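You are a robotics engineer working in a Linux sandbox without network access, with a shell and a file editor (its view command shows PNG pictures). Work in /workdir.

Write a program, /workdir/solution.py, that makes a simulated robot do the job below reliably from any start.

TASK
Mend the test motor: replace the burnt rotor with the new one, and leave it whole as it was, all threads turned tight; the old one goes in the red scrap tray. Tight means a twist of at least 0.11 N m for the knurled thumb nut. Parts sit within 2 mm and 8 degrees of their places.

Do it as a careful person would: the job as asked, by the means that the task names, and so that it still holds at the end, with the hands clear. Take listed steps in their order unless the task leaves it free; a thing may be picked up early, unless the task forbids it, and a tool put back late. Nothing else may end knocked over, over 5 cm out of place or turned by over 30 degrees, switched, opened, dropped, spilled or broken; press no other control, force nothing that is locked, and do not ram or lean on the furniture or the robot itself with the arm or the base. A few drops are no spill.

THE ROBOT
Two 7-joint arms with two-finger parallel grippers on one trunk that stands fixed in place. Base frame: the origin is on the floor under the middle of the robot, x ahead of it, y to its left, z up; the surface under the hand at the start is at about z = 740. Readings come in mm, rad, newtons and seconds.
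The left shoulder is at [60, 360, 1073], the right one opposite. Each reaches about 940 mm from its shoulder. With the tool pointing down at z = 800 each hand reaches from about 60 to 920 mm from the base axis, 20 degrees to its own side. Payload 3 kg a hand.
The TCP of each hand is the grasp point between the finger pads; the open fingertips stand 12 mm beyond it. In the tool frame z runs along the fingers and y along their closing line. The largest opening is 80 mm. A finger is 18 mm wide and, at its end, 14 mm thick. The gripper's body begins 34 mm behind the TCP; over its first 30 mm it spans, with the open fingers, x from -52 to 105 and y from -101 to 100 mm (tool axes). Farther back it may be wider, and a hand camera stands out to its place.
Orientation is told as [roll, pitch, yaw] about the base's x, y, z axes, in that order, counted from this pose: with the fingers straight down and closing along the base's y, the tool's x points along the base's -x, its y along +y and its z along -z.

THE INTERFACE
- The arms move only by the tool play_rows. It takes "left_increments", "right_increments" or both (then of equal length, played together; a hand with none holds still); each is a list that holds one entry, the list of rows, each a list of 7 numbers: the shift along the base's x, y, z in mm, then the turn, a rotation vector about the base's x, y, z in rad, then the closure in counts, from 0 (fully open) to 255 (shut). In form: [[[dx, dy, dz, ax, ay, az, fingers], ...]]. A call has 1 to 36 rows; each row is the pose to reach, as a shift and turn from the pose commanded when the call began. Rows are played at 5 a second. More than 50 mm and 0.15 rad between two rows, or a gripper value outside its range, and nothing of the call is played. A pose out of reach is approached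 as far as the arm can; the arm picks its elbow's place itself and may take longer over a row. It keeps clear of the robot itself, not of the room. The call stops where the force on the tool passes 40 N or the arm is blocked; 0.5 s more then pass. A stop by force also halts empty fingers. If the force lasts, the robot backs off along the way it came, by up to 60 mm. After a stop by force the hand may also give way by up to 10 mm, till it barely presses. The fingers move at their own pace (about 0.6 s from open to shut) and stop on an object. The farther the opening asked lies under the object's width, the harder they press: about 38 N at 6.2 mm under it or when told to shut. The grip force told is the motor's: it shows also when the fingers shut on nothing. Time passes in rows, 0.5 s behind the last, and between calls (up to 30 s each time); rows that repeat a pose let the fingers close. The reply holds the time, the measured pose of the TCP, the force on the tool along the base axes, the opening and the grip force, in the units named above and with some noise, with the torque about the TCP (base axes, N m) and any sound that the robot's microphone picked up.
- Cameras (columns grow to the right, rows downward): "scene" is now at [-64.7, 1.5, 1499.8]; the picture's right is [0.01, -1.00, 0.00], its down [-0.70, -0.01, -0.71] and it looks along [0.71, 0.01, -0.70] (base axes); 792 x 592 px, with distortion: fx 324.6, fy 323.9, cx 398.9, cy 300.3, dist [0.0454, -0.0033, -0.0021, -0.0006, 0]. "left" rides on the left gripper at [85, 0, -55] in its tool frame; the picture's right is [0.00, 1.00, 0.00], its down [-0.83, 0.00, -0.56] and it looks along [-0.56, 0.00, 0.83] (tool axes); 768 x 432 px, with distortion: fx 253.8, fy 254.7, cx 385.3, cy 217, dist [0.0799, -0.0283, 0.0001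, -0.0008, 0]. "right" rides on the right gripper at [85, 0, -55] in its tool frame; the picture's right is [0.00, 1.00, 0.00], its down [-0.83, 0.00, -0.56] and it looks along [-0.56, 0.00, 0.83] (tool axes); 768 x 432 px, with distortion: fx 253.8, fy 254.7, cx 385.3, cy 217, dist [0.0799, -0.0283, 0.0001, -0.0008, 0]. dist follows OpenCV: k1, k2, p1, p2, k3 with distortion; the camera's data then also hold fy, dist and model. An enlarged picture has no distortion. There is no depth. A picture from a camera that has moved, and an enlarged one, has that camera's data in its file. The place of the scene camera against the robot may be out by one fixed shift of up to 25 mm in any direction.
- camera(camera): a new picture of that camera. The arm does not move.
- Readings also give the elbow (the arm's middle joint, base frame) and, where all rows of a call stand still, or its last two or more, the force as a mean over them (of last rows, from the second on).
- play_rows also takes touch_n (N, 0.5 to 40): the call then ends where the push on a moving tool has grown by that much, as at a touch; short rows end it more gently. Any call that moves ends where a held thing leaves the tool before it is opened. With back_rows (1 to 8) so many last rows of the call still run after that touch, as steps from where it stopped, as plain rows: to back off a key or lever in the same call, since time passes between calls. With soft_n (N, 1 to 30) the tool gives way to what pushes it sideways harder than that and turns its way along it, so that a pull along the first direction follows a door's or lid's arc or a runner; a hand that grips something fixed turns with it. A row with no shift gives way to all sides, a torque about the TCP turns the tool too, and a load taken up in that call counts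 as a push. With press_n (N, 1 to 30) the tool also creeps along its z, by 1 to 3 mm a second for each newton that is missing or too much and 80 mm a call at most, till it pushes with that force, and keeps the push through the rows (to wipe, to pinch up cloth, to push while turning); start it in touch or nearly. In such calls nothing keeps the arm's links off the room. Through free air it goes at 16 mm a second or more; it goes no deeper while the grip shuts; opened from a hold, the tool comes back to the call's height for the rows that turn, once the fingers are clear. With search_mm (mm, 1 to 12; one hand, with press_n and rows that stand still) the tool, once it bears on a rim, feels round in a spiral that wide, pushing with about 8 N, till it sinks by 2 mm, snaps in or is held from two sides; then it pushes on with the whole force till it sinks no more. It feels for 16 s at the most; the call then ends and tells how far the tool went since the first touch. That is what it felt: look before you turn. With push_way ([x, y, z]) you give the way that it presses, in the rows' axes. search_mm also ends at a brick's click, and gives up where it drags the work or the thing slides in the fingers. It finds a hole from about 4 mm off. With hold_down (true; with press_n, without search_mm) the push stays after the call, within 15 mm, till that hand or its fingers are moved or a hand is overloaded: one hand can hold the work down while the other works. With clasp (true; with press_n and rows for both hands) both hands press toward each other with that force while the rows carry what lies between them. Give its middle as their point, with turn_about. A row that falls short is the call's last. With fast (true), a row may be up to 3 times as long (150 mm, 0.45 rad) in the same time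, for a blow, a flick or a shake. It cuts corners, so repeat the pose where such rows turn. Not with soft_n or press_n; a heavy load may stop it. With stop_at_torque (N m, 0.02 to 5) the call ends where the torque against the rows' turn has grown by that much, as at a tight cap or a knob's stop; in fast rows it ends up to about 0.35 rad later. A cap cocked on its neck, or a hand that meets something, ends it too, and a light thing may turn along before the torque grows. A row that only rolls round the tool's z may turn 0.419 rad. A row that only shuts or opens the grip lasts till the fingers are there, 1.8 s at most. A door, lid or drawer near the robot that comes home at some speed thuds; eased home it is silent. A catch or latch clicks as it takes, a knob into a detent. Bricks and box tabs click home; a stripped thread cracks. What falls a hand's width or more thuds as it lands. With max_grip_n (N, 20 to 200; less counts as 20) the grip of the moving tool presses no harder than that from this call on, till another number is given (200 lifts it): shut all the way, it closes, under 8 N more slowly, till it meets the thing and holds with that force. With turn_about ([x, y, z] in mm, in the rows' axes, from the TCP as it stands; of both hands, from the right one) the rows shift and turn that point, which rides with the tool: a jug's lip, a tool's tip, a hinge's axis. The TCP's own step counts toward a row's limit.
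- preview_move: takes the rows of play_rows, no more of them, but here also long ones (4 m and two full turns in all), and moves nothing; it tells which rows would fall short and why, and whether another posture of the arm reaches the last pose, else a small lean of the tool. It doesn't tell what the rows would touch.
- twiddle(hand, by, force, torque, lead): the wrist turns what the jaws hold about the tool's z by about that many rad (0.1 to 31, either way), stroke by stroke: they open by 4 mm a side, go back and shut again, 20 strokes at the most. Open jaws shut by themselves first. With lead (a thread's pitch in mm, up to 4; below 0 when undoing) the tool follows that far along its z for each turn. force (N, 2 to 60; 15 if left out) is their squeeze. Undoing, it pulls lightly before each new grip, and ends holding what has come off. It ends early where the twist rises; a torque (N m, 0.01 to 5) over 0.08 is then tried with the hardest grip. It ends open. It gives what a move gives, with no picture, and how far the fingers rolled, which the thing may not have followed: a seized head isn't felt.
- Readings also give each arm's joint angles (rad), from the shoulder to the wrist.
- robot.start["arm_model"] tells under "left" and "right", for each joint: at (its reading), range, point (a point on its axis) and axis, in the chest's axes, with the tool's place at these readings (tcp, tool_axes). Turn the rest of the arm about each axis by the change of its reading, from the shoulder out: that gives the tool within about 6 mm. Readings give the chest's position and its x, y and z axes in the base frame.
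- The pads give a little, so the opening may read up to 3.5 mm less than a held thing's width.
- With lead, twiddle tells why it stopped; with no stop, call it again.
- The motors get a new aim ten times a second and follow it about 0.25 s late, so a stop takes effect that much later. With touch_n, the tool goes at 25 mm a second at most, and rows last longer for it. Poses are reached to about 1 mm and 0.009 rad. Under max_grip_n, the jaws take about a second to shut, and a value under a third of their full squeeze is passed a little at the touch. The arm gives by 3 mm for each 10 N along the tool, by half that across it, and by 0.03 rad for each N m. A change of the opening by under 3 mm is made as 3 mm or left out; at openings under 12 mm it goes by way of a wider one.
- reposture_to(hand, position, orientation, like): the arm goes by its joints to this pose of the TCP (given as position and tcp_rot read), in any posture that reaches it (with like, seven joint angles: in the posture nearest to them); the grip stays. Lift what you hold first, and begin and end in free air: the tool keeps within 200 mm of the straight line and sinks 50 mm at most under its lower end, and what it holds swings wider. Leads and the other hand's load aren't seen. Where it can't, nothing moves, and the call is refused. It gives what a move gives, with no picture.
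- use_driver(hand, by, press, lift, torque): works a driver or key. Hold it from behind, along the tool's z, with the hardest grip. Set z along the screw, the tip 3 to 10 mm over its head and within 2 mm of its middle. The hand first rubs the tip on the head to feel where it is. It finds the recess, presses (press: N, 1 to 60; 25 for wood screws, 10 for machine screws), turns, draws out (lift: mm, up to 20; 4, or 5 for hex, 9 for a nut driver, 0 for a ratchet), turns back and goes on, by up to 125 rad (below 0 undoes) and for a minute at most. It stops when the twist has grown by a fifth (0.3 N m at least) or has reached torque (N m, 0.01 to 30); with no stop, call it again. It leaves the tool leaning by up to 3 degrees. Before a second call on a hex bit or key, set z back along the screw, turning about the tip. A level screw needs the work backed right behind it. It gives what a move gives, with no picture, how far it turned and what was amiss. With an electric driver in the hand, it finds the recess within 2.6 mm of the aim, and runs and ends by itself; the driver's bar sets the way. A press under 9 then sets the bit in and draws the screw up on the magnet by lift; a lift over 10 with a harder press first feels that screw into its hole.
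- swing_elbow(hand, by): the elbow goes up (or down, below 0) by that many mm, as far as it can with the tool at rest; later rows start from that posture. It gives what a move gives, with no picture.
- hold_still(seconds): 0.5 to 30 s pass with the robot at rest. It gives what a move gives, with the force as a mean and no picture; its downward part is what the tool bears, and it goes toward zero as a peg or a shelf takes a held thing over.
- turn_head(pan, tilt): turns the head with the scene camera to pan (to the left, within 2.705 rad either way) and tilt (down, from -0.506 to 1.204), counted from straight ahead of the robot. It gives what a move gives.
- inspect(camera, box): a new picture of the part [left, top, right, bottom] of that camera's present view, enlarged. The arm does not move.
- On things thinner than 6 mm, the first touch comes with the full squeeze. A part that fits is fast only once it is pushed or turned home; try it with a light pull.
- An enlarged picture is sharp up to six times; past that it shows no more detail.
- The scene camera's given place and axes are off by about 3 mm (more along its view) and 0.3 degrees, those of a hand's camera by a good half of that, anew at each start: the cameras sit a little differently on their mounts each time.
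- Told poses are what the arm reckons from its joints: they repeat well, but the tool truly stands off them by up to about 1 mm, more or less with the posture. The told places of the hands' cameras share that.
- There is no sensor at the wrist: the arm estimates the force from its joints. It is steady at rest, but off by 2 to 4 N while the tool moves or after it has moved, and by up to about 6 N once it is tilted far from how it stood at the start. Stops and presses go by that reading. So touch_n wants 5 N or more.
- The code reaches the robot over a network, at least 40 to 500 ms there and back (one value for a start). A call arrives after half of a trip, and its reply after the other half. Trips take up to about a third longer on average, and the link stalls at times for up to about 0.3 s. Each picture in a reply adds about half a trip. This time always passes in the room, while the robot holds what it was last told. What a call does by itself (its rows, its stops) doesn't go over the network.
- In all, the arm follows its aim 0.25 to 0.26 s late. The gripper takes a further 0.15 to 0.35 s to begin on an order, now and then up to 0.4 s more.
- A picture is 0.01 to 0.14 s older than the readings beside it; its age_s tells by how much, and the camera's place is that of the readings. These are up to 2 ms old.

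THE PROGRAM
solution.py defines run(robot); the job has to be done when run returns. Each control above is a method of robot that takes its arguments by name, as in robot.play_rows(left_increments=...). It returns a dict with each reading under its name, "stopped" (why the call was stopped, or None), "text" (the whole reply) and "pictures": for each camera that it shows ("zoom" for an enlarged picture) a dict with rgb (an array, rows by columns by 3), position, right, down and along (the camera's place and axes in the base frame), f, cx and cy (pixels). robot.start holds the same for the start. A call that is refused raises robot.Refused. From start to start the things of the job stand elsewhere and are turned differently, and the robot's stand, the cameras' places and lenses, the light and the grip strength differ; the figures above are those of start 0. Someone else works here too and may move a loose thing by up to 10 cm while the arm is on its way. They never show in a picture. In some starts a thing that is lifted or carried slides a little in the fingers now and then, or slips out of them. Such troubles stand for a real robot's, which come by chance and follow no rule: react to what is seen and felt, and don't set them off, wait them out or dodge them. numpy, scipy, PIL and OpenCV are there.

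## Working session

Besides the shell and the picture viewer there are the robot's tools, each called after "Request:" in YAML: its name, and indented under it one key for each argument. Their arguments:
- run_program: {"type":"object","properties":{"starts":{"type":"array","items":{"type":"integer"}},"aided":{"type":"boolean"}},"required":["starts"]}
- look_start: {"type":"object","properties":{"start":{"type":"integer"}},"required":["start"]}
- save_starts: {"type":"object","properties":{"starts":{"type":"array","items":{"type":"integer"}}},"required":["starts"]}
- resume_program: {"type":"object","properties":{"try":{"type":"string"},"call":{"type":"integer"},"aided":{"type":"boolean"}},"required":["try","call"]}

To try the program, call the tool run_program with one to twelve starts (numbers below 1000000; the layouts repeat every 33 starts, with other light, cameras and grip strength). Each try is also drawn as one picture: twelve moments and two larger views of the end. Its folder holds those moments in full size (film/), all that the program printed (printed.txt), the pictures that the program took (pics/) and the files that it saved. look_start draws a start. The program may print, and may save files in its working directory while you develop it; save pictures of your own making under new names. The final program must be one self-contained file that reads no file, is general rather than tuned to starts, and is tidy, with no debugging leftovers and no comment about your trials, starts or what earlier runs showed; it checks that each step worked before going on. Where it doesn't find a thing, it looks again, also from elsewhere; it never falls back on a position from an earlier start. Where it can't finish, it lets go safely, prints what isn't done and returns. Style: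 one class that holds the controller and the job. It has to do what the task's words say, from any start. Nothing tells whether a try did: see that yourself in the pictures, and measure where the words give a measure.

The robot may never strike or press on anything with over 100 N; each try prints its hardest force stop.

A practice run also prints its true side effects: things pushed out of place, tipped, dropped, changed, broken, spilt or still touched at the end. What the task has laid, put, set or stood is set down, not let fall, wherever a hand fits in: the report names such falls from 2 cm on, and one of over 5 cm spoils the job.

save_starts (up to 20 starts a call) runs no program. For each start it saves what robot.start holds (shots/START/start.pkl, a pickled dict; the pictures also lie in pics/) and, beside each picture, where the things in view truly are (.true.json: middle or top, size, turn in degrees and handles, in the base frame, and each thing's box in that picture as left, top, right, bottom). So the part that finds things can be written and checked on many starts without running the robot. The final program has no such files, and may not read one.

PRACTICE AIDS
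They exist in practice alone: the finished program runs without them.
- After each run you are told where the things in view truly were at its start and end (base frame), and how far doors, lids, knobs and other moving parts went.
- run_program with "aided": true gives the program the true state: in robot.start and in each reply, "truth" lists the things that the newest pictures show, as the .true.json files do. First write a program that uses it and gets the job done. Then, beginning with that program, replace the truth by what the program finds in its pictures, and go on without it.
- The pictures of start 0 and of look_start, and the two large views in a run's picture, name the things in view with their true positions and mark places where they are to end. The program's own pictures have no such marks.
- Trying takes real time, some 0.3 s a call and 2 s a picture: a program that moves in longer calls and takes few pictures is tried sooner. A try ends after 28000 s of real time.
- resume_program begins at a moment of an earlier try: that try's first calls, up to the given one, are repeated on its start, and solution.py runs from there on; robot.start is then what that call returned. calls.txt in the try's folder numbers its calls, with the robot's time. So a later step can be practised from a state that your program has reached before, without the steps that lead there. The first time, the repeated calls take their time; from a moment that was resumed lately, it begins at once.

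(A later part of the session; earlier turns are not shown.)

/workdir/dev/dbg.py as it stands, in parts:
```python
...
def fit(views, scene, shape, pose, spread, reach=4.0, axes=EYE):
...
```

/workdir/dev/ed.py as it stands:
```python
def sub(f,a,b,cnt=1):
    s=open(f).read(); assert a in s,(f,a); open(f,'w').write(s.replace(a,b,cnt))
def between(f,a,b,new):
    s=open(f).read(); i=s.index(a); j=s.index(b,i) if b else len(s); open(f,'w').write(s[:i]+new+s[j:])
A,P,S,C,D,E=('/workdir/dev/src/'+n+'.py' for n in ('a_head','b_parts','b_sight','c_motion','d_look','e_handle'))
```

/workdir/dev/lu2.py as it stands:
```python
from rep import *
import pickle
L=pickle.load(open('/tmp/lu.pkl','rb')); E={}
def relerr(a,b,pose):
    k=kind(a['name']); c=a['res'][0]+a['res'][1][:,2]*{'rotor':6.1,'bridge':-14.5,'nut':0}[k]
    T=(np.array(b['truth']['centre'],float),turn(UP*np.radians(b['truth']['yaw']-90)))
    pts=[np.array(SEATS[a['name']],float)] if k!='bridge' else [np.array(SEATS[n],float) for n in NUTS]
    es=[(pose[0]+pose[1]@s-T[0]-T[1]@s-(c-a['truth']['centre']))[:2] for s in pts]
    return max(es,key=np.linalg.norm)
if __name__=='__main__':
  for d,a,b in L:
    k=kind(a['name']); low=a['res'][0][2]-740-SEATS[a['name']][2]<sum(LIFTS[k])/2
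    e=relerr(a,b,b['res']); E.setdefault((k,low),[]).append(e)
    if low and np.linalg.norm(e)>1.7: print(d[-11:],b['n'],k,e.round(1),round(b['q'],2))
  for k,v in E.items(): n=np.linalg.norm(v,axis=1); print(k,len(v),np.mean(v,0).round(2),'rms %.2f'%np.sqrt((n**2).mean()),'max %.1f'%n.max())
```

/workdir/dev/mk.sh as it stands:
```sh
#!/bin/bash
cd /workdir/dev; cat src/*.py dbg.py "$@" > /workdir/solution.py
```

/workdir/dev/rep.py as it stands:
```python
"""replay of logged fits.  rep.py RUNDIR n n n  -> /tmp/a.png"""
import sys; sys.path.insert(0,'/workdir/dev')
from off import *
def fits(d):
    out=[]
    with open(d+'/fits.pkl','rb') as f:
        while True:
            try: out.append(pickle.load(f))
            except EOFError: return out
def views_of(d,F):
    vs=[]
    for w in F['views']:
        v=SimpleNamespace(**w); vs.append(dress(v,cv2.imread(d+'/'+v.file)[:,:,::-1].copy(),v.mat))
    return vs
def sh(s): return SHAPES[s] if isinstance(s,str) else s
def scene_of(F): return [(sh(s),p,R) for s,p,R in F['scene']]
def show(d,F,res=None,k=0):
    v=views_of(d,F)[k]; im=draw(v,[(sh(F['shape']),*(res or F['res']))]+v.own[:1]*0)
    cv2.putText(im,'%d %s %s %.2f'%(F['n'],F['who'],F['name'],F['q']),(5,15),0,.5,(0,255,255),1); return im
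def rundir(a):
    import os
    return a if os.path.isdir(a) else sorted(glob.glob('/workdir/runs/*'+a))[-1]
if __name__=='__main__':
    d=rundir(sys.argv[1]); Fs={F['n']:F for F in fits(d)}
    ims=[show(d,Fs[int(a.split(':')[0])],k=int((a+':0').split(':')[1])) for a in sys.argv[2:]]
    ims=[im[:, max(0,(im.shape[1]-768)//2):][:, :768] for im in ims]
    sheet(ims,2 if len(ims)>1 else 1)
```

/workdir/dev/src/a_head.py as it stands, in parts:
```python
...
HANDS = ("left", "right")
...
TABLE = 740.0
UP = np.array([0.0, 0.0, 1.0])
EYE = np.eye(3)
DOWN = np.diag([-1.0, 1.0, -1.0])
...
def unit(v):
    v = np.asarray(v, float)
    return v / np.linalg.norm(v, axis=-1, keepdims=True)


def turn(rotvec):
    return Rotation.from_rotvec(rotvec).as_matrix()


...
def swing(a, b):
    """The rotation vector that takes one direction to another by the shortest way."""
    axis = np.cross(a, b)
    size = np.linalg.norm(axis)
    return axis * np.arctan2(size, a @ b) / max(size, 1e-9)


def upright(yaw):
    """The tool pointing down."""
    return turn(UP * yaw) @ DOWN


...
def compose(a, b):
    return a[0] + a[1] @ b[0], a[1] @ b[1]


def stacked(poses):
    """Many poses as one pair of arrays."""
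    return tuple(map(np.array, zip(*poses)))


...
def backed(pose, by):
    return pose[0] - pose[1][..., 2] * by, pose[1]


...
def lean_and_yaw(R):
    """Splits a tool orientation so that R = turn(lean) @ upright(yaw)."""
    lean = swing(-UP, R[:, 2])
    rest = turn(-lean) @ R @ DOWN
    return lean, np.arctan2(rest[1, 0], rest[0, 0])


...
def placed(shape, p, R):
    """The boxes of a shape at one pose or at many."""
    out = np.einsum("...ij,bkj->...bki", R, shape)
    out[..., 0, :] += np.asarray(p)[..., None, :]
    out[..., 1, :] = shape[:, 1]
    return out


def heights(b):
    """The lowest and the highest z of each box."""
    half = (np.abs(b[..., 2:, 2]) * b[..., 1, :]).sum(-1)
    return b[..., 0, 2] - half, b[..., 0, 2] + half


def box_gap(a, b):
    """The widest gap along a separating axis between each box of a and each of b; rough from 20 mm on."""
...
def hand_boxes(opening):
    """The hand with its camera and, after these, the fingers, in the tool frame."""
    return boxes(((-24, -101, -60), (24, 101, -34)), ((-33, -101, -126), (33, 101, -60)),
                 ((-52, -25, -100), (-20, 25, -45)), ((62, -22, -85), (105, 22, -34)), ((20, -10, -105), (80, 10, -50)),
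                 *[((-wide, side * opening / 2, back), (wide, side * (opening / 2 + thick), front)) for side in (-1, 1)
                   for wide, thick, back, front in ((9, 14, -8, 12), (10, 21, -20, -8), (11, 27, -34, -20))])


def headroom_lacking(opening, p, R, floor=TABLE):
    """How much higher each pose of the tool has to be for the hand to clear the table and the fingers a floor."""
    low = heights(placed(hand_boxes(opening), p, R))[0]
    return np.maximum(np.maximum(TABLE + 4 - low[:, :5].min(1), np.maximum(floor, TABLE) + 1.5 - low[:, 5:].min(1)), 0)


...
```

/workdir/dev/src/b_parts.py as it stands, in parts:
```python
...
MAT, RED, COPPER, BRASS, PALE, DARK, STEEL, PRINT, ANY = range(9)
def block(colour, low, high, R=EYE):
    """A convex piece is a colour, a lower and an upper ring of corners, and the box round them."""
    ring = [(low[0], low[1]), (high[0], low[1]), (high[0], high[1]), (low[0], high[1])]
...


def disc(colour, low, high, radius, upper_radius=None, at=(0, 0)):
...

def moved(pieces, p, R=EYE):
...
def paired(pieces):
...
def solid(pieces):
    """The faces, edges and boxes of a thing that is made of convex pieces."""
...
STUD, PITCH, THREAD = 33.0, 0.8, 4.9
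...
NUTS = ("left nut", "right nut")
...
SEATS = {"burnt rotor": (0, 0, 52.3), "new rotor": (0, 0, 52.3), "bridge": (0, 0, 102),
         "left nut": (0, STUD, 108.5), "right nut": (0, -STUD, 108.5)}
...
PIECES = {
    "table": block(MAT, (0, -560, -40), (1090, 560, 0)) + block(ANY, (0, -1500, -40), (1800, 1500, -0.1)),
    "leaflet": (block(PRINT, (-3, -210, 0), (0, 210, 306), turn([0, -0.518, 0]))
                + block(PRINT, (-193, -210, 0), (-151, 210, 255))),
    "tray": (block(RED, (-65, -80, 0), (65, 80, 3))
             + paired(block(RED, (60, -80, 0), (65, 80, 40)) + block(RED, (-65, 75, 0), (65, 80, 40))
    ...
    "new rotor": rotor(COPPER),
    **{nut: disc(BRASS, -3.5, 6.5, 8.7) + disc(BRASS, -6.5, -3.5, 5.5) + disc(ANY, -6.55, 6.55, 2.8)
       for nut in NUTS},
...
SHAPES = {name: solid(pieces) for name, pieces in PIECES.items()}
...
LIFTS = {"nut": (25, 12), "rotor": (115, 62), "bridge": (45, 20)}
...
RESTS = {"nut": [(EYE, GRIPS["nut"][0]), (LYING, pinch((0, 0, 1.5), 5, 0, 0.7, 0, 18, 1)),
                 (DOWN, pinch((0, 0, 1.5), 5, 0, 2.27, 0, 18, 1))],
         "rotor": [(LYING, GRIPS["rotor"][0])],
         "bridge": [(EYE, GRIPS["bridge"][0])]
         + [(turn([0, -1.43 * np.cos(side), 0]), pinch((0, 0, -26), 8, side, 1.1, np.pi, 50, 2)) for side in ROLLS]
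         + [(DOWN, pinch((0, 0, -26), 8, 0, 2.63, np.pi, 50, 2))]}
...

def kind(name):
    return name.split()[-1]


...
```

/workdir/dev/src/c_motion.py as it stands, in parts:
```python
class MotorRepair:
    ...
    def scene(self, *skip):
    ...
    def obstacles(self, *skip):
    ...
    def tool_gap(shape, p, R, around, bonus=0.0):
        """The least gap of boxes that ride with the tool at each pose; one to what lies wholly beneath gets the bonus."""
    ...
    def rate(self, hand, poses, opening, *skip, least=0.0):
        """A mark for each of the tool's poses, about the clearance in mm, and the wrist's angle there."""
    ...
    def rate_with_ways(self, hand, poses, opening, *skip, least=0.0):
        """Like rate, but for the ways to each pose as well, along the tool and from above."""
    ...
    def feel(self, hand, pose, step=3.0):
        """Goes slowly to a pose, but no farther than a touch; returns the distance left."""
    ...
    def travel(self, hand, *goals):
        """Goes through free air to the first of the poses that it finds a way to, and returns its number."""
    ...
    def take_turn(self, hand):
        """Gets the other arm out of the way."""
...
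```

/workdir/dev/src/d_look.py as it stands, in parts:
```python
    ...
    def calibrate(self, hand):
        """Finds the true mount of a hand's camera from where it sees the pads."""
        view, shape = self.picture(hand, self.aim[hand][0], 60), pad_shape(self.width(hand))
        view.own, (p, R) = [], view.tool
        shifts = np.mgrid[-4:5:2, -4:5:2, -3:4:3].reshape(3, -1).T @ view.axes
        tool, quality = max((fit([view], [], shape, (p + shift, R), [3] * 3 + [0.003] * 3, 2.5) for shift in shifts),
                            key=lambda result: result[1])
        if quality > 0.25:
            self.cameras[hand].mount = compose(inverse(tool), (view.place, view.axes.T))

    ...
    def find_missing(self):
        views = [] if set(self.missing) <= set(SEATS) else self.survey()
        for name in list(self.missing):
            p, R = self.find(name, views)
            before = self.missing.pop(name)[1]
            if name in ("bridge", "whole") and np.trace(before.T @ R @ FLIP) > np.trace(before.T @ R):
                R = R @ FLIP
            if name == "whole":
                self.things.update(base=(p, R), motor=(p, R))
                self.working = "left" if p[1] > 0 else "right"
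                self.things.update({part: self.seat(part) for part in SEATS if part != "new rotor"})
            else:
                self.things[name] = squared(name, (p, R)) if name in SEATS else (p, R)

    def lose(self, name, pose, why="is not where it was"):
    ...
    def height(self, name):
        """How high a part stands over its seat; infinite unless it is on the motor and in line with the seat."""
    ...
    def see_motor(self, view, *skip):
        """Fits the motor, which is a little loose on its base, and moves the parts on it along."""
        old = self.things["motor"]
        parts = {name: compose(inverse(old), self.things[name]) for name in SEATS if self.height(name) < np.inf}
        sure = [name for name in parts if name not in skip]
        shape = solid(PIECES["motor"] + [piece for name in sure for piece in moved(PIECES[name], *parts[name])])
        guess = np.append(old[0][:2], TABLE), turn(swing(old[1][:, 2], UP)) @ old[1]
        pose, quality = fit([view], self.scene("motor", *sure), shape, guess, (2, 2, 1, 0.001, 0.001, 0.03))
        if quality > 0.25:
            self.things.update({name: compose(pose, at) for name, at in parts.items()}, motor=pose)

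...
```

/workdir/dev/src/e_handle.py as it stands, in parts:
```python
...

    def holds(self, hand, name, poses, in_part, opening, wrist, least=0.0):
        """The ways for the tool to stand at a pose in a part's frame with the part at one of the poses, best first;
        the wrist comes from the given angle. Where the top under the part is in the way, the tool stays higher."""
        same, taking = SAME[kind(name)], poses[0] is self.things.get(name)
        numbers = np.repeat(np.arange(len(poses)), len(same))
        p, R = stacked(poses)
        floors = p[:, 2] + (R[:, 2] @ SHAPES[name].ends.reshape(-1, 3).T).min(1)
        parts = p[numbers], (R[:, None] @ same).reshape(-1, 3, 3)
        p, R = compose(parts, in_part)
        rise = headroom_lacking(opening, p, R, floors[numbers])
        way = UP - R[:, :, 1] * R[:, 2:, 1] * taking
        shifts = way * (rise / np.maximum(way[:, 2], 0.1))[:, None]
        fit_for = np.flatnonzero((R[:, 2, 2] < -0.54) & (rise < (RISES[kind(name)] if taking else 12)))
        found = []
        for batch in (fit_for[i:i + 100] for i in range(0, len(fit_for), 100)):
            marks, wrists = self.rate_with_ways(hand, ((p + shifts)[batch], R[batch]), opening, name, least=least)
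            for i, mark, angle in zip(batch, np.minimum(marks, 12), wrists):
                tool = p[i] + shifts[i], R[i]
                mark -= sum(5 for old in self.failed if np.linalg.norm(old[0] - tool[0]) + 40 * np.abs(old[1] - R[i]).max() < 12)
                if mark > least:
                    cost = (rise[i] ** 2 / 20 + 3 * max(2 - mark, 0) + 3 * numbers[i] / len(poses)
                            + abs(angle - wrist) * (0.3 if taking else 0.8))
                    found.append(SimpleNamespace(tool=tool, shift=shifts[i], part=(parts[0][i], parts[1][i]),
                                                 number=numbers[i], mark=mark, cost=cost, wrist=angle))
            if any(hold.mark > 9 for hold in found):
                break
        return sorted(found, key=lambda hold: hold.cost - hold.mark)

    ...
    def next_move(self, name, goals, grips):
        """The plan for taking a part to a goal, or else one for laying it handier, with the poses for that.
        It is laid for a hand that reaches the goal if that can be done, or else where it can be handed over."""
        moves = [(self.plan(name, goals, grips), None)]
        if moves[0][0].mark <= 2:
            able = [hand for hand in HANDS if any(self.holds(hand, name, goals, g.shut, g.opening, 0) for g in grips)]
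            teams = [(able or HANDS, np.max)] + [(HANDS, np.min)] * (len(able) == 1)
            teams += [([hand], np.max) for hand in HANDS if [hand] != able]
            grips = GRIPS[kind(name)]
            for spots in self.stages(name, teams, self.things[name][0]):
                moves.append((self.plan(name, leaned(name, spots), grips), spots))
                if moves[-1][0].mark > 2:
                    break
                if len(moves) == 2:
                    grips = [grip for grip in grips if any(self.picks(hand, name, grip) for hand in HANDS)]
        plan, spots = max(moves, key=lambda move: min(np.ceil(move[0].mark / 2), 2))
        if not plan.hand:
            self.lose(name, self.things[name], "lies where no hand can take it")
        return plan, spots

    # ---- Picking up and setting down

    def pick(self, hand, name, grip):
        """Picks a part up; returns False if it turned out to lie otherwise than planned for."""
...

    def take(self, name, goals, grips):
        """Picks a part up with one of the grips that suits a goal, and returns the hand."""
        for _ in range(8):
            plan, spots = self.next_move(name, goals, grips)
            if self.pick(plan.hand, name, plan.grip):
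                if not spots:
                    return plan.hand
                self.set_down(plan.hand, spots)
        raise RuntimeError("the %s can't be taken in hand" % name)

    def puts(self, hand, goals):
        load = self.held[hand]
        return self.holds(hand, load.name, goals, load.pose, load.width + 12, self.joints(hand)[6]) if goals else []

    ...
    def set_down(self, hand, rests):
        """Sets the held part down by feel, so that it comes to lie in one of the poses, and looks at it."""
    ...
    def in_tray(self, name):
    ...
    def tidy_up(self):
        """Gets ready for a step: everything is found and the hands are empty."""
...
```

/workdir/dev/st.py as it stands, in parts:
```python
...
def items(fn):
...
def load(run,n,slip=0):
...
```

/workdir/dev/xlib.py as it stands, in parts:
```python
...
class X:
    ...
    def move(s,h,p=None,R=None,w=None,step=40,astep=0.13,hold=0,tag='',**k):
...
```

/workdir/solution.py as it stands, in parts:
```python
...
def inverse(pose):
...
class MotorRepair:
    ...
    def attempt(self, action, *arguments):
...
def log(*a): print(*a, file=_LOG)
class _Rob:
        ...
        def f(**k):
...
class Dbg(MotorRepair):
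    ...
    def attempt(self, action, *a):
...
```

```bash
cd /workdir/dev; cat > lu6.py <<'E'
from lu2 import *
np.set_printoptions(precision=2,suppress=True)
FRAME=(block(PALE, (-14, -41, 8), (14, 41, 16)) + block(STEEL, (-10, -28, 16), (10, 28, 32))
  + paired(disc(STEEL, 16, 99, 2.4, at=(0, STUD)) + disc(PALE, 99, 105.8, 2.5, at=(0, STUD)) + disc(PALE, 105.8, 107, 2.5, 1.4, (0, STUD))))
STATOR=disc(DARK, 32, 70, 25) + disc(DARK, 69, 70.1, 16)+paired(moved(disc(COPPER, -10.5, 10.5, 3.3), (20.5, 0, 75.5), turn([np.pi / 2, 0, 0])))
SF,SS=solid(FRAME),solid(STATOR)
def ev(a,b,pose,R):
    k=kind(a['name'])
    T=(np.array(b['truth']['centre'],float)-UP*58,turn(UP*np.radians(b['truth']['yaw']-90)))
    pts=[np.array(SEATS[a['name']],float)] if k!='bridge' else [np.array(SEATS[n],float) for n in NUTS]
    return [R.T@(pose[0]+pose[1]@s-T[0]-T[1]@s) for s in pts]
def variants(d,a,b,v,W):
    old=W['motor']; out={'logged':b['res']}
    on=[n for n in SEATS if n in W and np.linalg.norm((W[n][0]-old[0])[:2])<40 and W[n][0][2]>780]
    sc=[(SHAPES[n],*p) for n,p in W.items() if n!='motor' and n not in on]
    lump=solid(PIECES['motor']+[pc for n in on for pc in moved(PIECES[n],np.array(SEATS[n],float))])
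    guess=np.append(old[0][:2],740),W['base'][1]
    out['snap']=s1=fit([v],sc,lump,guess,(2,2,1,.001,.001,.03))[0]
    out['snap yaw.01']=s2=fit([v],sc,lump,guess,(2,2,1,.001,.001,.01))[0]
    out['snap yaw.005']=s3=fit([v],sc,lump,guess,(2,2,1,.001,.001,.005))[0]
    occ=sc+[(SS,*s2)]+[(SHAPES[n],*compose(s2,(np.array(SEATS[n],float),EYE))) for n in on]
    out['frame']=fit([v],occ,SF,s2,(1,1,.3,.001,.001,.01),2)[0]
    return out
if __name__=='__main__':
  res={}
  for d,a,b in L[int(sys.argv[1])::2]:
    k=kind(a['name']); v=views_of(d,b)[0]; R=v.tool[1]; W={n:(p,R_) for n,p,R_ in a['scene']}
    for tag,pose in variants(d,a,b,v,W).items(): res.setdefault((k,tag),[]).extend(ev(a,b,pose,R if k!='rotor' else upright(lean_and_yaw(R)[1])))
  for k,v in res.items(): n=np.linalg.norm(np.array(v)[:,:2],axis=1); print(k,len(v),'mean',np.mean(v,0),'sd',np.std(v,0),'rms %.2f max %.1f'%(np.sqrt((n**2).mean()),n.max()))
E
export OMP_NUM_THREADS=1; python lu6.py 0 > /tmp/o1 & python lu6.py 1 > /tmp/o2; wait; cat /tmp/o1 /tmp/o2
```

```text
('rotor', 'logged') 29 mean [-0.12 -0.08  0.08] sd [1.   0.69 0.15] rms 1.22 max 2.2
('rotor', 'snap') 29 mean [-0.12 -0.01  0.08] sd [1.   0.7  0.15] rms 1.23 max 2.1
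('rotor', 'snap yaw.01') 29 mean [-0.12  0.01  0.07] sd [1.   0.72 0.16] rms 1.24 max 2.1
('rotor', 'snap yaw.005') 29 mean [-0.12  0.02  0.07] sd [1.   0.72 0.16] rms 1.24 max 2.1
('rotor', 'frame') 29 mean [-0.2   0.07  0.06] sd [1.01 0.74 0.16] rms 1.27 max 2.1
('bridge', 'logged') 60 mean [-0.46  0.2   0.07] sd [0.87 1.07 0.14] rms 1.47 max 3.6
('bridge', 'snap') 60 mean [-0.44  0.17  0.07] sd [0.89 0.99 0.14] rms 1.41 max 3.1
('bridge', 'snap yaw.01') 60 mean [-0.38  0.12  0.05] sd [0.87 0.67 0.13] rms 1.17 max 2.0
('bridge', 'snap yaw.005') 60 mean [-0.38  0.12  0.04] sd [0.88 0.69 0.12] rms 1.19 max 2.1
('bridge', 'frame') 60 mean [-0.39  0.1   0.04] sd [0.85 0.58 0.13] rms 1.11 max 1.8
('nut', 'logged') 54 mean [-0.56 -0.13  0.02] sd [1.08 0.99 0.24] rms 1.58 max 3.5
('nut', 'snap') 54 mean [-0.34 -0.04  0.07] sd [0.88 0.89 0.27] rms 1.30 max 2.2
('nut', 'snap yaw.01') 54 mean [-0.23 -0.    0.09] sd [0.87 0.88 0.26] rms 1.25 max 2.2
('nut', 'snap yaw.005') 54 mean [-0.23 -0.01  0.1 ] sd [0.88 0.87 0.26] rms 1.26 max 2.2
('nut', 'frame') 54 mean [-0.36  0.09  0.08] sd [0.83 0.84 0.26] rms 1.24 max 2.1
('rotor', 'logged') 29 mean [-0.53 -0.09  0.15] sd [0.85 0.65 0.19] rms 1.20 max 2.2
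('rotor', 'snap') 29 mean [-0.52 -0.11  0.14] sd [0.86 0.66 0.2 ] rms 1.21 max 2.2
('rotor', 'snap yaw.01') 29 mean [-0.46 -0.16  0.1 ] sd [0.93 0.63 0.17] rms 1.23 max 2.2
('rotor', 'snap yaw.005') 29 mean [-0.46 -0.16  0.09] sd [0.92 0.63 0.18] rms 1.22 max 2.2
('rotor', 'frame') 29 mean [-0.49 -0.18  0.1 ] sd [0.94 0.58 0.17] rms 1.22 max 2.2
('bridge', 'logged') 60 mean [-0.75  0.13  0.15] sd [0.95 1.16 0.16] rms 1.68 max 3.7
('bridge', 'snap') 60 mean [-0.74  0.12  0.14] sd [0.97 1.04 0.16] rms 1.61 max 3.4
('bridge', 'snap yaw.01') 60 mean [-0.75  0.07  0.09] sd [1.   0.73 0.16] rms 1.45 max 2.8
('bridge', 'snap yaw.005') 60 mean [-0.74  0.06  0.08] sd [1.02 0.71 0.16] rms 1.45 max 3.0
('bridge', 'frame') 60 mean [-0.61  0.07  0.09] sd [0.98 0.56 0.16] rms 1.28 max 2.5
('nut', 'logged') 54 mean [-0.81 -0.23 -0.04] sd [1.31 1.   0.22] rms 1.85 max 4.3
('nut', 'snap') 54 mean [-0.57 -0.09  0.04] sd [1.1  0.84 0.28] rms 1.50 max 3.0
('nut', 'snap yaw.01') 54 mean [-0.44 -0.02  0.02] sd [1.06 0.83 0.28] rms 1.42 max 2.8
('nut', 'snap yaw.005') 54 mean [-0.4  -0.03  0.  ] sd [1.06 0.82 0.28] rms 1.40 max 2.7
('nut', 'frame') 54 mean [-0.49  0.05  0.01] sd [1.04 0.79 0.28] rms 1.40 max 2.9
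```

```bash
cd /workdir/dev; cat > lu7.py <<'E'
from lu6 import *
res={}
N=solid(disc(BRASS, -3.5, 6.5, 9.) + disc(BRASS, -6.5, -3.5, 5.5) + disc(ANY, -6.55, 6.55, 2.8))
for d,a,b in L:
    k=kind(a['name']); low=a['res'][0][2]-740-SEATS[a['name']][2]<sum(LIFTS[k])/2
    if k!=sys.argv[1] or not low: continue
    v=views_of(d,b)[0]; R=v.tool[1]; W={n:(p,R_) for n,p,R_ in a['scene']}
    if k=='nut': va=views_of(d,a)[0]; a['res']=fit([va],scene_of(a),N,a['pose'],a['spread'],6,R)[0]
    for tag,pose in variants(d,a,b,v,W).items(): res.setdefault((k,tag),[]).append(R.T@np.append(relerr(a,b,pose),0))
for k,v in res.items(): n=np.linalg.norm(np.array(v)[:,:2],axis=1); print(k,len(v),'mean',np.mean(v,0),'sd',np.std(v,0),'rms %.2f'%(np.sqrt((n**2).mean())),np.sort(n)[-4:])
E
export OMP_NUM_THREADS=1; python lu7.py nut > /tmp/o1 & python lu7.py bridge > /tmp/o2; wait; cat /tmp/o1 /tmp/o2
```

```text
('nut', 'logged') 54 mean [-0.84 -0.24  0.  ] sd [1.19 0.77 0.01] rms 1.67 [3.37 3.46 3.58 3.73]
('nut', 'snap') 54 mean [-0.61 -0.1   0.  ] sd [0.94 0.59 0.  ] rms 1.27 [2.05 2.23 2.31 3.24]
('nut', 'snap yaw.01') 54 mean [-0.47 -0.03  0.  ] sd [0.92 0.58 0.  ] rms 1.19 [1.96 2.01 2.1  3.22]
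('nut', 'snap yaw.005') 54 mean [-0.44 -0.04  0.  ] sd [0.93 0.57 0.  ] rms 1.18 [1.86 1.97 2.02 3.21]
('nut', 'frame') 54 mean [-0.53  0.04  0.  ] sd [0.92 0.48 0.  ] rms 1.17 [1.92 1.96 2.45 3.5 ]
('bridge', 'logged') 30 mean [-0.32  0.   -0.01] sd [0.64 1.4  0.06] rms 1.57 [2.33 2.67 3.34 3.53]
('bridge', 'snap') 30 mean [-0.32  0.02 -0.01] sd [0.65 1.24 0.06] rms 1.44 [2.2  2.33 3.07 3.27]
('bridge', 'snap yaw.01') 30 mean [-0.33 -0.01 -0.01] sd [0.7  0.73 0.06] rms 1.06 [1.63 1.63 1.71 1.88]
('bridge', 'snap yaw.005') 30 mean [-0.32  0.   -0.01] sd [0.73 0.71 0.07] rms 1.07 [1.6  1.67 1.85 1.92]
('bridge', 'frame') 30 mean [-0.19 -0.02 -0.01] sd [0.71 0.62 0.07] rms 0.96 [1.47 1.5  1.57 1.76]
```

```bash
cd /workdir/dev; cat > /tmp/e.py <<'E'
exec(open('/workdir/dev/ed.py').read())
sub(P,'disc(BRASS, -3.5, 6.5, 8.7)','disc(BRASS, -3.5, 6.5, 9)')
between(D,'        sure = [name for name in parts','        if quality > 0.25:\n            self.things.update({name: compose(pose','''        seated = [name for name in parts if name not in skip and self.height(name) < 3]
        shape = solid(PIECES["motor"] + [piece for name in seated for piece in moved(PIECES[name], SEATS[name])])
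        guess = np.append(old[0][:2], TABLE), self.things["base"][1]
        pose, quality = fit([view], self.scene("motor", *seated), shape, guess, (2, 2, 1, 0.001, 0.001, 0.01))
''')
sub(D,'''                self.things.update(base=(p, R), motor=(p, R))
''','''                self.things["base"] = self.things["motor"] = p, turn(swing(R[:, 2], UP)) @ R
''')
sub(P,'''

def kind(name):''','''# The tool's orientations for sweeping with a fingertip.
SWEEPING = np.array([turn(UP * yaw) @ turn([sideways, forward, 0]) @ DOWN for sideways in (0, 0.15, -0.15, 0.35, -0.35)
                     for forward in (0, 0.15, -0.15, 0.3, -0.3, 0.5, -0.5, 0.75, -0.75, 1, -1)
                     for yaw in np.arange(24) * np.pi / 12])


def kind(name):''')
between(E,'        plan, spots = max(moves, key','    # ---- Picking up and','''        return max(moves, key=lambda move: min(np.ceil(move[0].mark / 2), 2))

    def fingertips(self, hand, name):
        """Openings and poses of the tool with which a fingertip has room where a part lies."""
        low, high = heights(placed(SHAPES[name].boxes, *self.things[name]))
        for opening, aside in ((0, 0), (80, 47), (80, -47)):
            for floor in {low.min(), max(low.min(), TABLE + 8)}:
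                tips = SWEEPING @ (0, aside, 12)
                p = np.append(self.things[name][0][:2], TABLE) - tips
                p = p + UP * headroom_lacking(opening, p, SWEEPING, floor)[:, None]
                ok = np.flatnonzero((p + tips)[:, 2] < high.max() + 2)
                marks = self.rate(hand, (p[ok], SWEEPING[ok]), opening, name, least=1)[0]
                yield from ((opening, p[ok[i]], SWEEPING[ok[i]]) for i in np.argsort(-marks)[:60] if marks[i] > 1)

    def sweeps(self, hand, name, goals):
        """The ways for a fingertip to sweep a part nearer to one of the goals."""
        (middle, axes), shape, around = self.things[name], SHAPES[name].boxes, self.obstacles(name, "table")
        for opening, p, R in self.fingertips(hand, name):
            for way in unit(np.vstack([R.T[:2], -R.T[:2]]) * (1, 1, 0)):
                tools = [(p + way * step, R) for step in range(-70, 71, 7)]
                gaps = self.tool_gap(hand_boxes(opening), *stacked(tools), placed(shape, middle, axes))
                if gaps[0] < 1.5 or gaps.min() > -2.5:
                    continue
                tools = tools[np.argmax(gaps < 1.5) - 1:]
                parts = stacked([(middle + UP + way * max(7 * i - 5, 0), axes) for i in range(len(tools))])
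                left = np.linalg.norm(goals - parts[0][:, None], axis=-1).min(1)
                if left.min() > left[0] - 8:
                    continue
                free = box_gap(placed(shape, *parts), around).min((1, 2)) > -1.5
                marks = np.minimum.accumulate(self.rate(hand, stacked(tools), opening, name, least=1)[0] * free)
                worth = (left[0] - left + 3 * np.minimum(marks, 6)) * (marks > 1) * (left < left[0] - 8)
                if worth.max() > 0 and self.rate_with_ways(hand, stacked(tools[:1]), opening, least=1)[0][0] > 1:
                    yield SimpleNamespace(hand=hand, opening=opening, start=tools[0], end=tools[worth.argmax()],
                                          worth=worth.max() - self.setback(tools[0]) * 4)

''')
sub(E,'''                mark -= sum(5 for old in self.failed if np.linalg.norm(old[0] - tool[0]) + 40 * np.abs(old[1] - R[i]).max() < 12)
''','''                mark -= self.setback(tool)
''')
sub(E,'''    def holds(self, hand''','''    def setback(self, tool):
        """By how much a pose of the tool is marked down because such poses have failed."""
        return sum(5 for p, R in self.failed if np.linalg.norm(p - tool[0]) + 40 * np.abs(R - tool[1]).max() < 12)

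    def holds(self, hand''')
between(E,'    def take(self, name','    def puts(','''    def sweep_out(self, name):
        """Sweeps a part that lies in a tight place towards a free one; returns False if there is no way to."""
        (p, R), rest = self.things[name], RESTS[kind(name)][0][0]
        if p[2] > TABLE + 40 or self.in_tray(name):
            return False
        goals = np.array([spot[0] for hand in HANDS
                          for spot in self.spots(name, [hand], rest, (np.zeros(3), rest.T @ DOWN), p, np.max)])
        sweeps = [sweep for hand in HANDS for sweep in self.sweeps(hand, name, goals)]
        if not sweeps:
            return False
        sweep = max(sweeps, key=lambda sweep: sweep.worth)
        hand, start = sweep.hand, sweep.start
        self.failed.append(start)
        self.take_turn(hand)
        self.opening[hand] = sweep.opening
        self.travel(hand, backed(start, 50))
        self.move(hand, backed(start, 30))
        if self.feel(hand, start, 5.0) < 3:
            self.feel(hand, sweep.end)
            p = p + self.aim[hand][0] - start[0]
            self.move(hand, start, 15.0)
        self.move(hand, backed(start, 50), 15.0)
        del self.things[name]
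        self.missing[name] = p, R
        self.tidy_up()
        return True

    def take(self, name, goals, grips):
        """Picks a part up with one of the grips that suits a goal, and returns the hand."""
        for _ in range(8):
            plan, spots = self.next_move(name, goals, grips)
            if plan.mark < 0.5 and self.sweep_out(name):
                continue
            if not plan.hand:
                self.lose(name, self.things[name], "lies where no hand can take it")
            if self.pick(plan.hand, name, plan.grip):
                if not spots:
                    return plan.hand
                self.set_down(plan.hand, spots)
        raise RuntimeError("the %s can't be taken in hand" % name)

''')
E
python /tmp/e.py; cat > /tmp/q.py <<'E'
exec(open('/workdir/dev/st.py').read())
j=load('028_start22',149); name='right nut'; p=j.things[name][0]; rest=EYE
goals = np.array([spot[0] for hand in HANDS for spot in j.spots(name, [hand], rest, (np.zeros(3), rest.T @ DOWN), p, np.max)])
print(np.unique(goals,axis=0))
t=time.time(); S=[s for h in HANDS for s in j.sweeps(h,name,goals)]; print(len(S),time.time()-t)
for s in sorted(S,key=lambda s:-s.worth)[:5]: print(s.hand,s.opening,s.start[0],s.end[0],s.start[1][:,2],s.start[1][:,1],s.worth)
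E
OMP_NUM_THREADS=1 python /tmp/q.py; grep -n . /workdir/runs/028_start22/calls.txt | sed -n '300,400p' | head -0; head -3 /workdir/runs/028_start22/calls.txt; ls old | head -30; cat xlib.py | head -30
```

```text
[[ 750.  -180.   746.5]
 [ 780.  -180.   746.5]
 [ 810.  -150.   746.5]
 [ 810.  -120.   746.5]
 [ 810.   180.   746.5]
 [ 840.   240.   746.5]
 [ 840.   270.   746.5]
 [ 840.   300.   746.5]
 [ 840.   330.   746.5]
 [ 840.   360.   746.5]]
3 1.734464406967163
left 80 [788.3 131.9 762.7] [810.1 213.  762.7] [-0.1  0.  -1. ] [-0.3 -1.   0. ] 81.88661907458072
left 80 [783.4  46.2 780.4] [781.7 109.2 780.4] [-0.1 -0.3 -0.9] [ 0.  -0.9  0.3] 49.90612433146202
left 80 [781.7 133.3 762.7] [781.7 147.3 762.7] [-0.1  0.  -1. ] [-0. -1.  0.] 19.905196463359623
1 1.0 s play_rows
2 2.0 s play_rows
3 2.8 s play_rows
src1
import numpy as np, cv2, pickle
from scipy.spatial.transform import Rotation as Rot
R0=np.diag([-1.,1,-1])
def Rz(a): return Rot.from_euler('z',a).as_matrix()
def Ry(a): return Rot.from_euler('y',a).as_matrix()
def Rx(a): return Rot.from_euler('x',a).as_matrix()
def down(yaw=0,pitch=0,roll=0): return Rz(np.radians(yaw))@Ry(np.radians(pitch))@Rx(np.radians(roll))@R0
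class X:
    def __init__(s,robot):
        s.r=robot; s.last=robot.start; s.g={'left':0,'right':0}; s.n=0
        for h in s.g:
            w=s.last[h+'_gripper_width']
            if s.last[h+'_gripper_force']>5: s.g[h]=255
            else: s.g[h]=s.counts(w)
        s.cmd={h:s.pose(h) for h in s.g}
    def counts(s,w): return float(np.clip((80-w)/80*255,0,255))
    def pose(s,h):
        return np.array(s.last[h+'_position'],float), Rot.from_euler('xyz',s.last[h+'_tcp_rot']).as_matrix()@R0
    def show(s,h,tag=''):
        l=s.last
        print(tag,'t',l['t'],h,l[h+'_position'],l[h+'_tcp_rot'],'F',l[h+'_wrist_force'],'T',l[h+'_wrist_torque'],'w',l[h+'_gripper_width'],l[h+'_gripper_force'],'stop',l['stopped'])
        ex=[x for x in l['text'].split('\n') if not x.startswith(('left_','right_','t:','chest','head')) and 'joints allow' not in x]
        if ex: print('   >>',ex)
    def call(s,name,**k):
        s.last=getattr(s.r,name)(**k)
        with open('log.pkl','ab') as f: pickle.dump((name,k,{a:b for a,b in s.last.items() if a!='pictures'}),f)
        return s.last
    def sync(s,h): s.cmd[h]=s.pose(h)
    def move(s,h,p=None,R=None,w=None,step=40,astep=0.13,hold=0,tag='',**k):
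        p0,Ra=s.cmd[h]
```

```bash
cd /workdir/dev; cat > mkres.py <<'E'
"""mkres.py RUN fitno 'python code using j' : solution.py that goes on from that moment; prints the call to resume at"""
exec(open('/workdir/dev/st.py').read())
import base64,subprocess
run,n,code=_a[1],int(_a[2]),_a[3]
d=glob.glob('/workdir/runs/*'+run)[-1]; j=load(run,n); recs=[r for r in items(d+'/fits.pkl')]
rec=next(r for r in recs if r['n']==n)
cams={}
import json
for h in HANDS:
    c=j.cameras[h]; v=[w for r in recs for w in r['views'] if w['hand']==h]
    full=next(w for w in v if len(w['dist'])>2 and w['size'][0]==768 and abs(w['dist'][0])>0)
    lens={k:full[k] for k in('place','axes','focal','middle','dist','size')}
    w=v[-1]; mount=compose(inverse(w['tool']),(w['place'],w['axes'].T))
    cams[h]=dict(lens=lens,told=c.told,mount=mount,mat=w['mat'])
call=[x for x in items(d+'/log.pkl') if x[3]['t']<=rec['t']][-1]
S=dict(things=j.things,cams=cams,arms=j.arms,opening=j.opening)
def plain(x):
    if isinstance(x,np.ndarray): return ('A',x.tolist())
    if isinstance(x,dict): return {k:plain(v) for k,v in x.items()}
    if isinstance(x,(tuple,list)): return [plain(v) for v in x]
    return x.item() if isinstance(x,np.generic) else x
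open('/tmp/res.py','w').write('''
def _un(x):
    if isinstance(x,tuple): return np.array(x[1])
    if isinstance(x,dict): return {k:_un(v) for k,v in x.items()}
    return tuple(_un(v) for v in x) if isinstance(x,list) else x
_ST=_un(%r)
class Res(Dbg):
    def arm_model(self,h): return _ST['arms'][h]
    def camera_model(self,h): c=dict(_ST['cams'][h]); c['lens']=SimpleNamespace(**c['lens']); return SimpleNamespace(**c)
def run(robot):
    j=Res(_Rob(robot)); j.things=dict(_ST['things']); j.missing={}; j.opening=dict(_ST['opening']); j.laid={'burnt rotor'}
    def step(f,*a):
        for _ in range(6):
            if j.attempt(j.tidy_up) and j.attempt(f,*a): return print('done',f.__name__,*a)
    %s
'''%(plain(S),code))
subprocess.run(['./mk.sh','/tmp/res.py']); print('resume',d.split('/')[-1],'call',call[0])
E
OMP_NUM_THREADS=1 python mkres.py 028_start22 149 "step(j.screw_on,'right nut')"; sed -n '272,275p' ../runs/028_start22/calls.txt; ls ../shots | tr '\n' ' '
```

```text
resume 028_start22 call 273
272 564.7 s camera
273 571.0 s play_rows
274 571.1 s inspect
275 587.3 s play_rows
0 1 10 11 12 13 14 15 16 17 18 19 2 20 21 22 23 24 25 26 27 28 29 3 30 31 32 33 34 4 5 6 7 8 9 
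```

Request:
resume_program:
  try: "028_start22"
  call: 273
  aided: true

```text
start 22: the program ran to its end; ended at 904 s after 164 calls; force stops 0; side effects: none; picture: runs/029_start22/film.png
truly, at the start (base frame, mm): motor frame middle [720.0, 80.0, 798.0], turned 90.0 degrees; field stator middle [720.0, 80.0, 793.0], turned 90.0 degrees; new rotor middle [651.0, 16.0, 754.0], turned 173.0 degrees; bearing bridge middle [720.0, 80.0, 827.0], turned 90.0 degrees; knurled thumb nut middle [720.0, 47.0, 848.0], turned 90.0 degrees; knurled thumb nut middle [720.0, 113.0, 848.0], turned 90.0 degrees; burnt rotor middle [720.0, 80.0, 798.0], turned 90.0 degrees; red scrap tray top [720.0, 305.0, 743.0], turned 90.0 degrees; leaflet middle [510.0, 38.0, 873.0], turned 89.0 degrees; rotor holder middle [720.0, -100.0, 748.0], turned 90.0 degrees; red scrap tray middle [720.0, 305.0, 760.0], turned 90.0 degrees
truly, at the end (base frame, mm): motor frame middle [720.0, 80.0, 798.0], turned 90.0 degrees; field stator middle [719.0, 81.0, 793.0], turned 89.0 degrees; new rotor middle [720.0, 80.0, 798.0], turned 133.0 degrees; bearing bridge middle [719.0, 80.0, 827.0], turned 90.0 degrees; knurled thumb nut middle [720.0, 47.0, 848.0], turned -63.0 degrees; knurled thumb nut middle [720.0, 113.0, 848.0], turned -162.0 degrees; burnt rotor middle [713.0, 307.0, 758.0], turned 179.0 degrees; red scrap tray top [720.0, 305.0, 743.0], turned 90.0 degrees; leaflet middle [510.0, 38.0, 873.0], turned 89.0 degrees; rotor holder middle [720.0, -100.0, 748.0], turned 90.0 degrees; red scrap tray middle [720.0, 305.0, 760.0], turned 90.0 degrees
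done screw_on right nut
```

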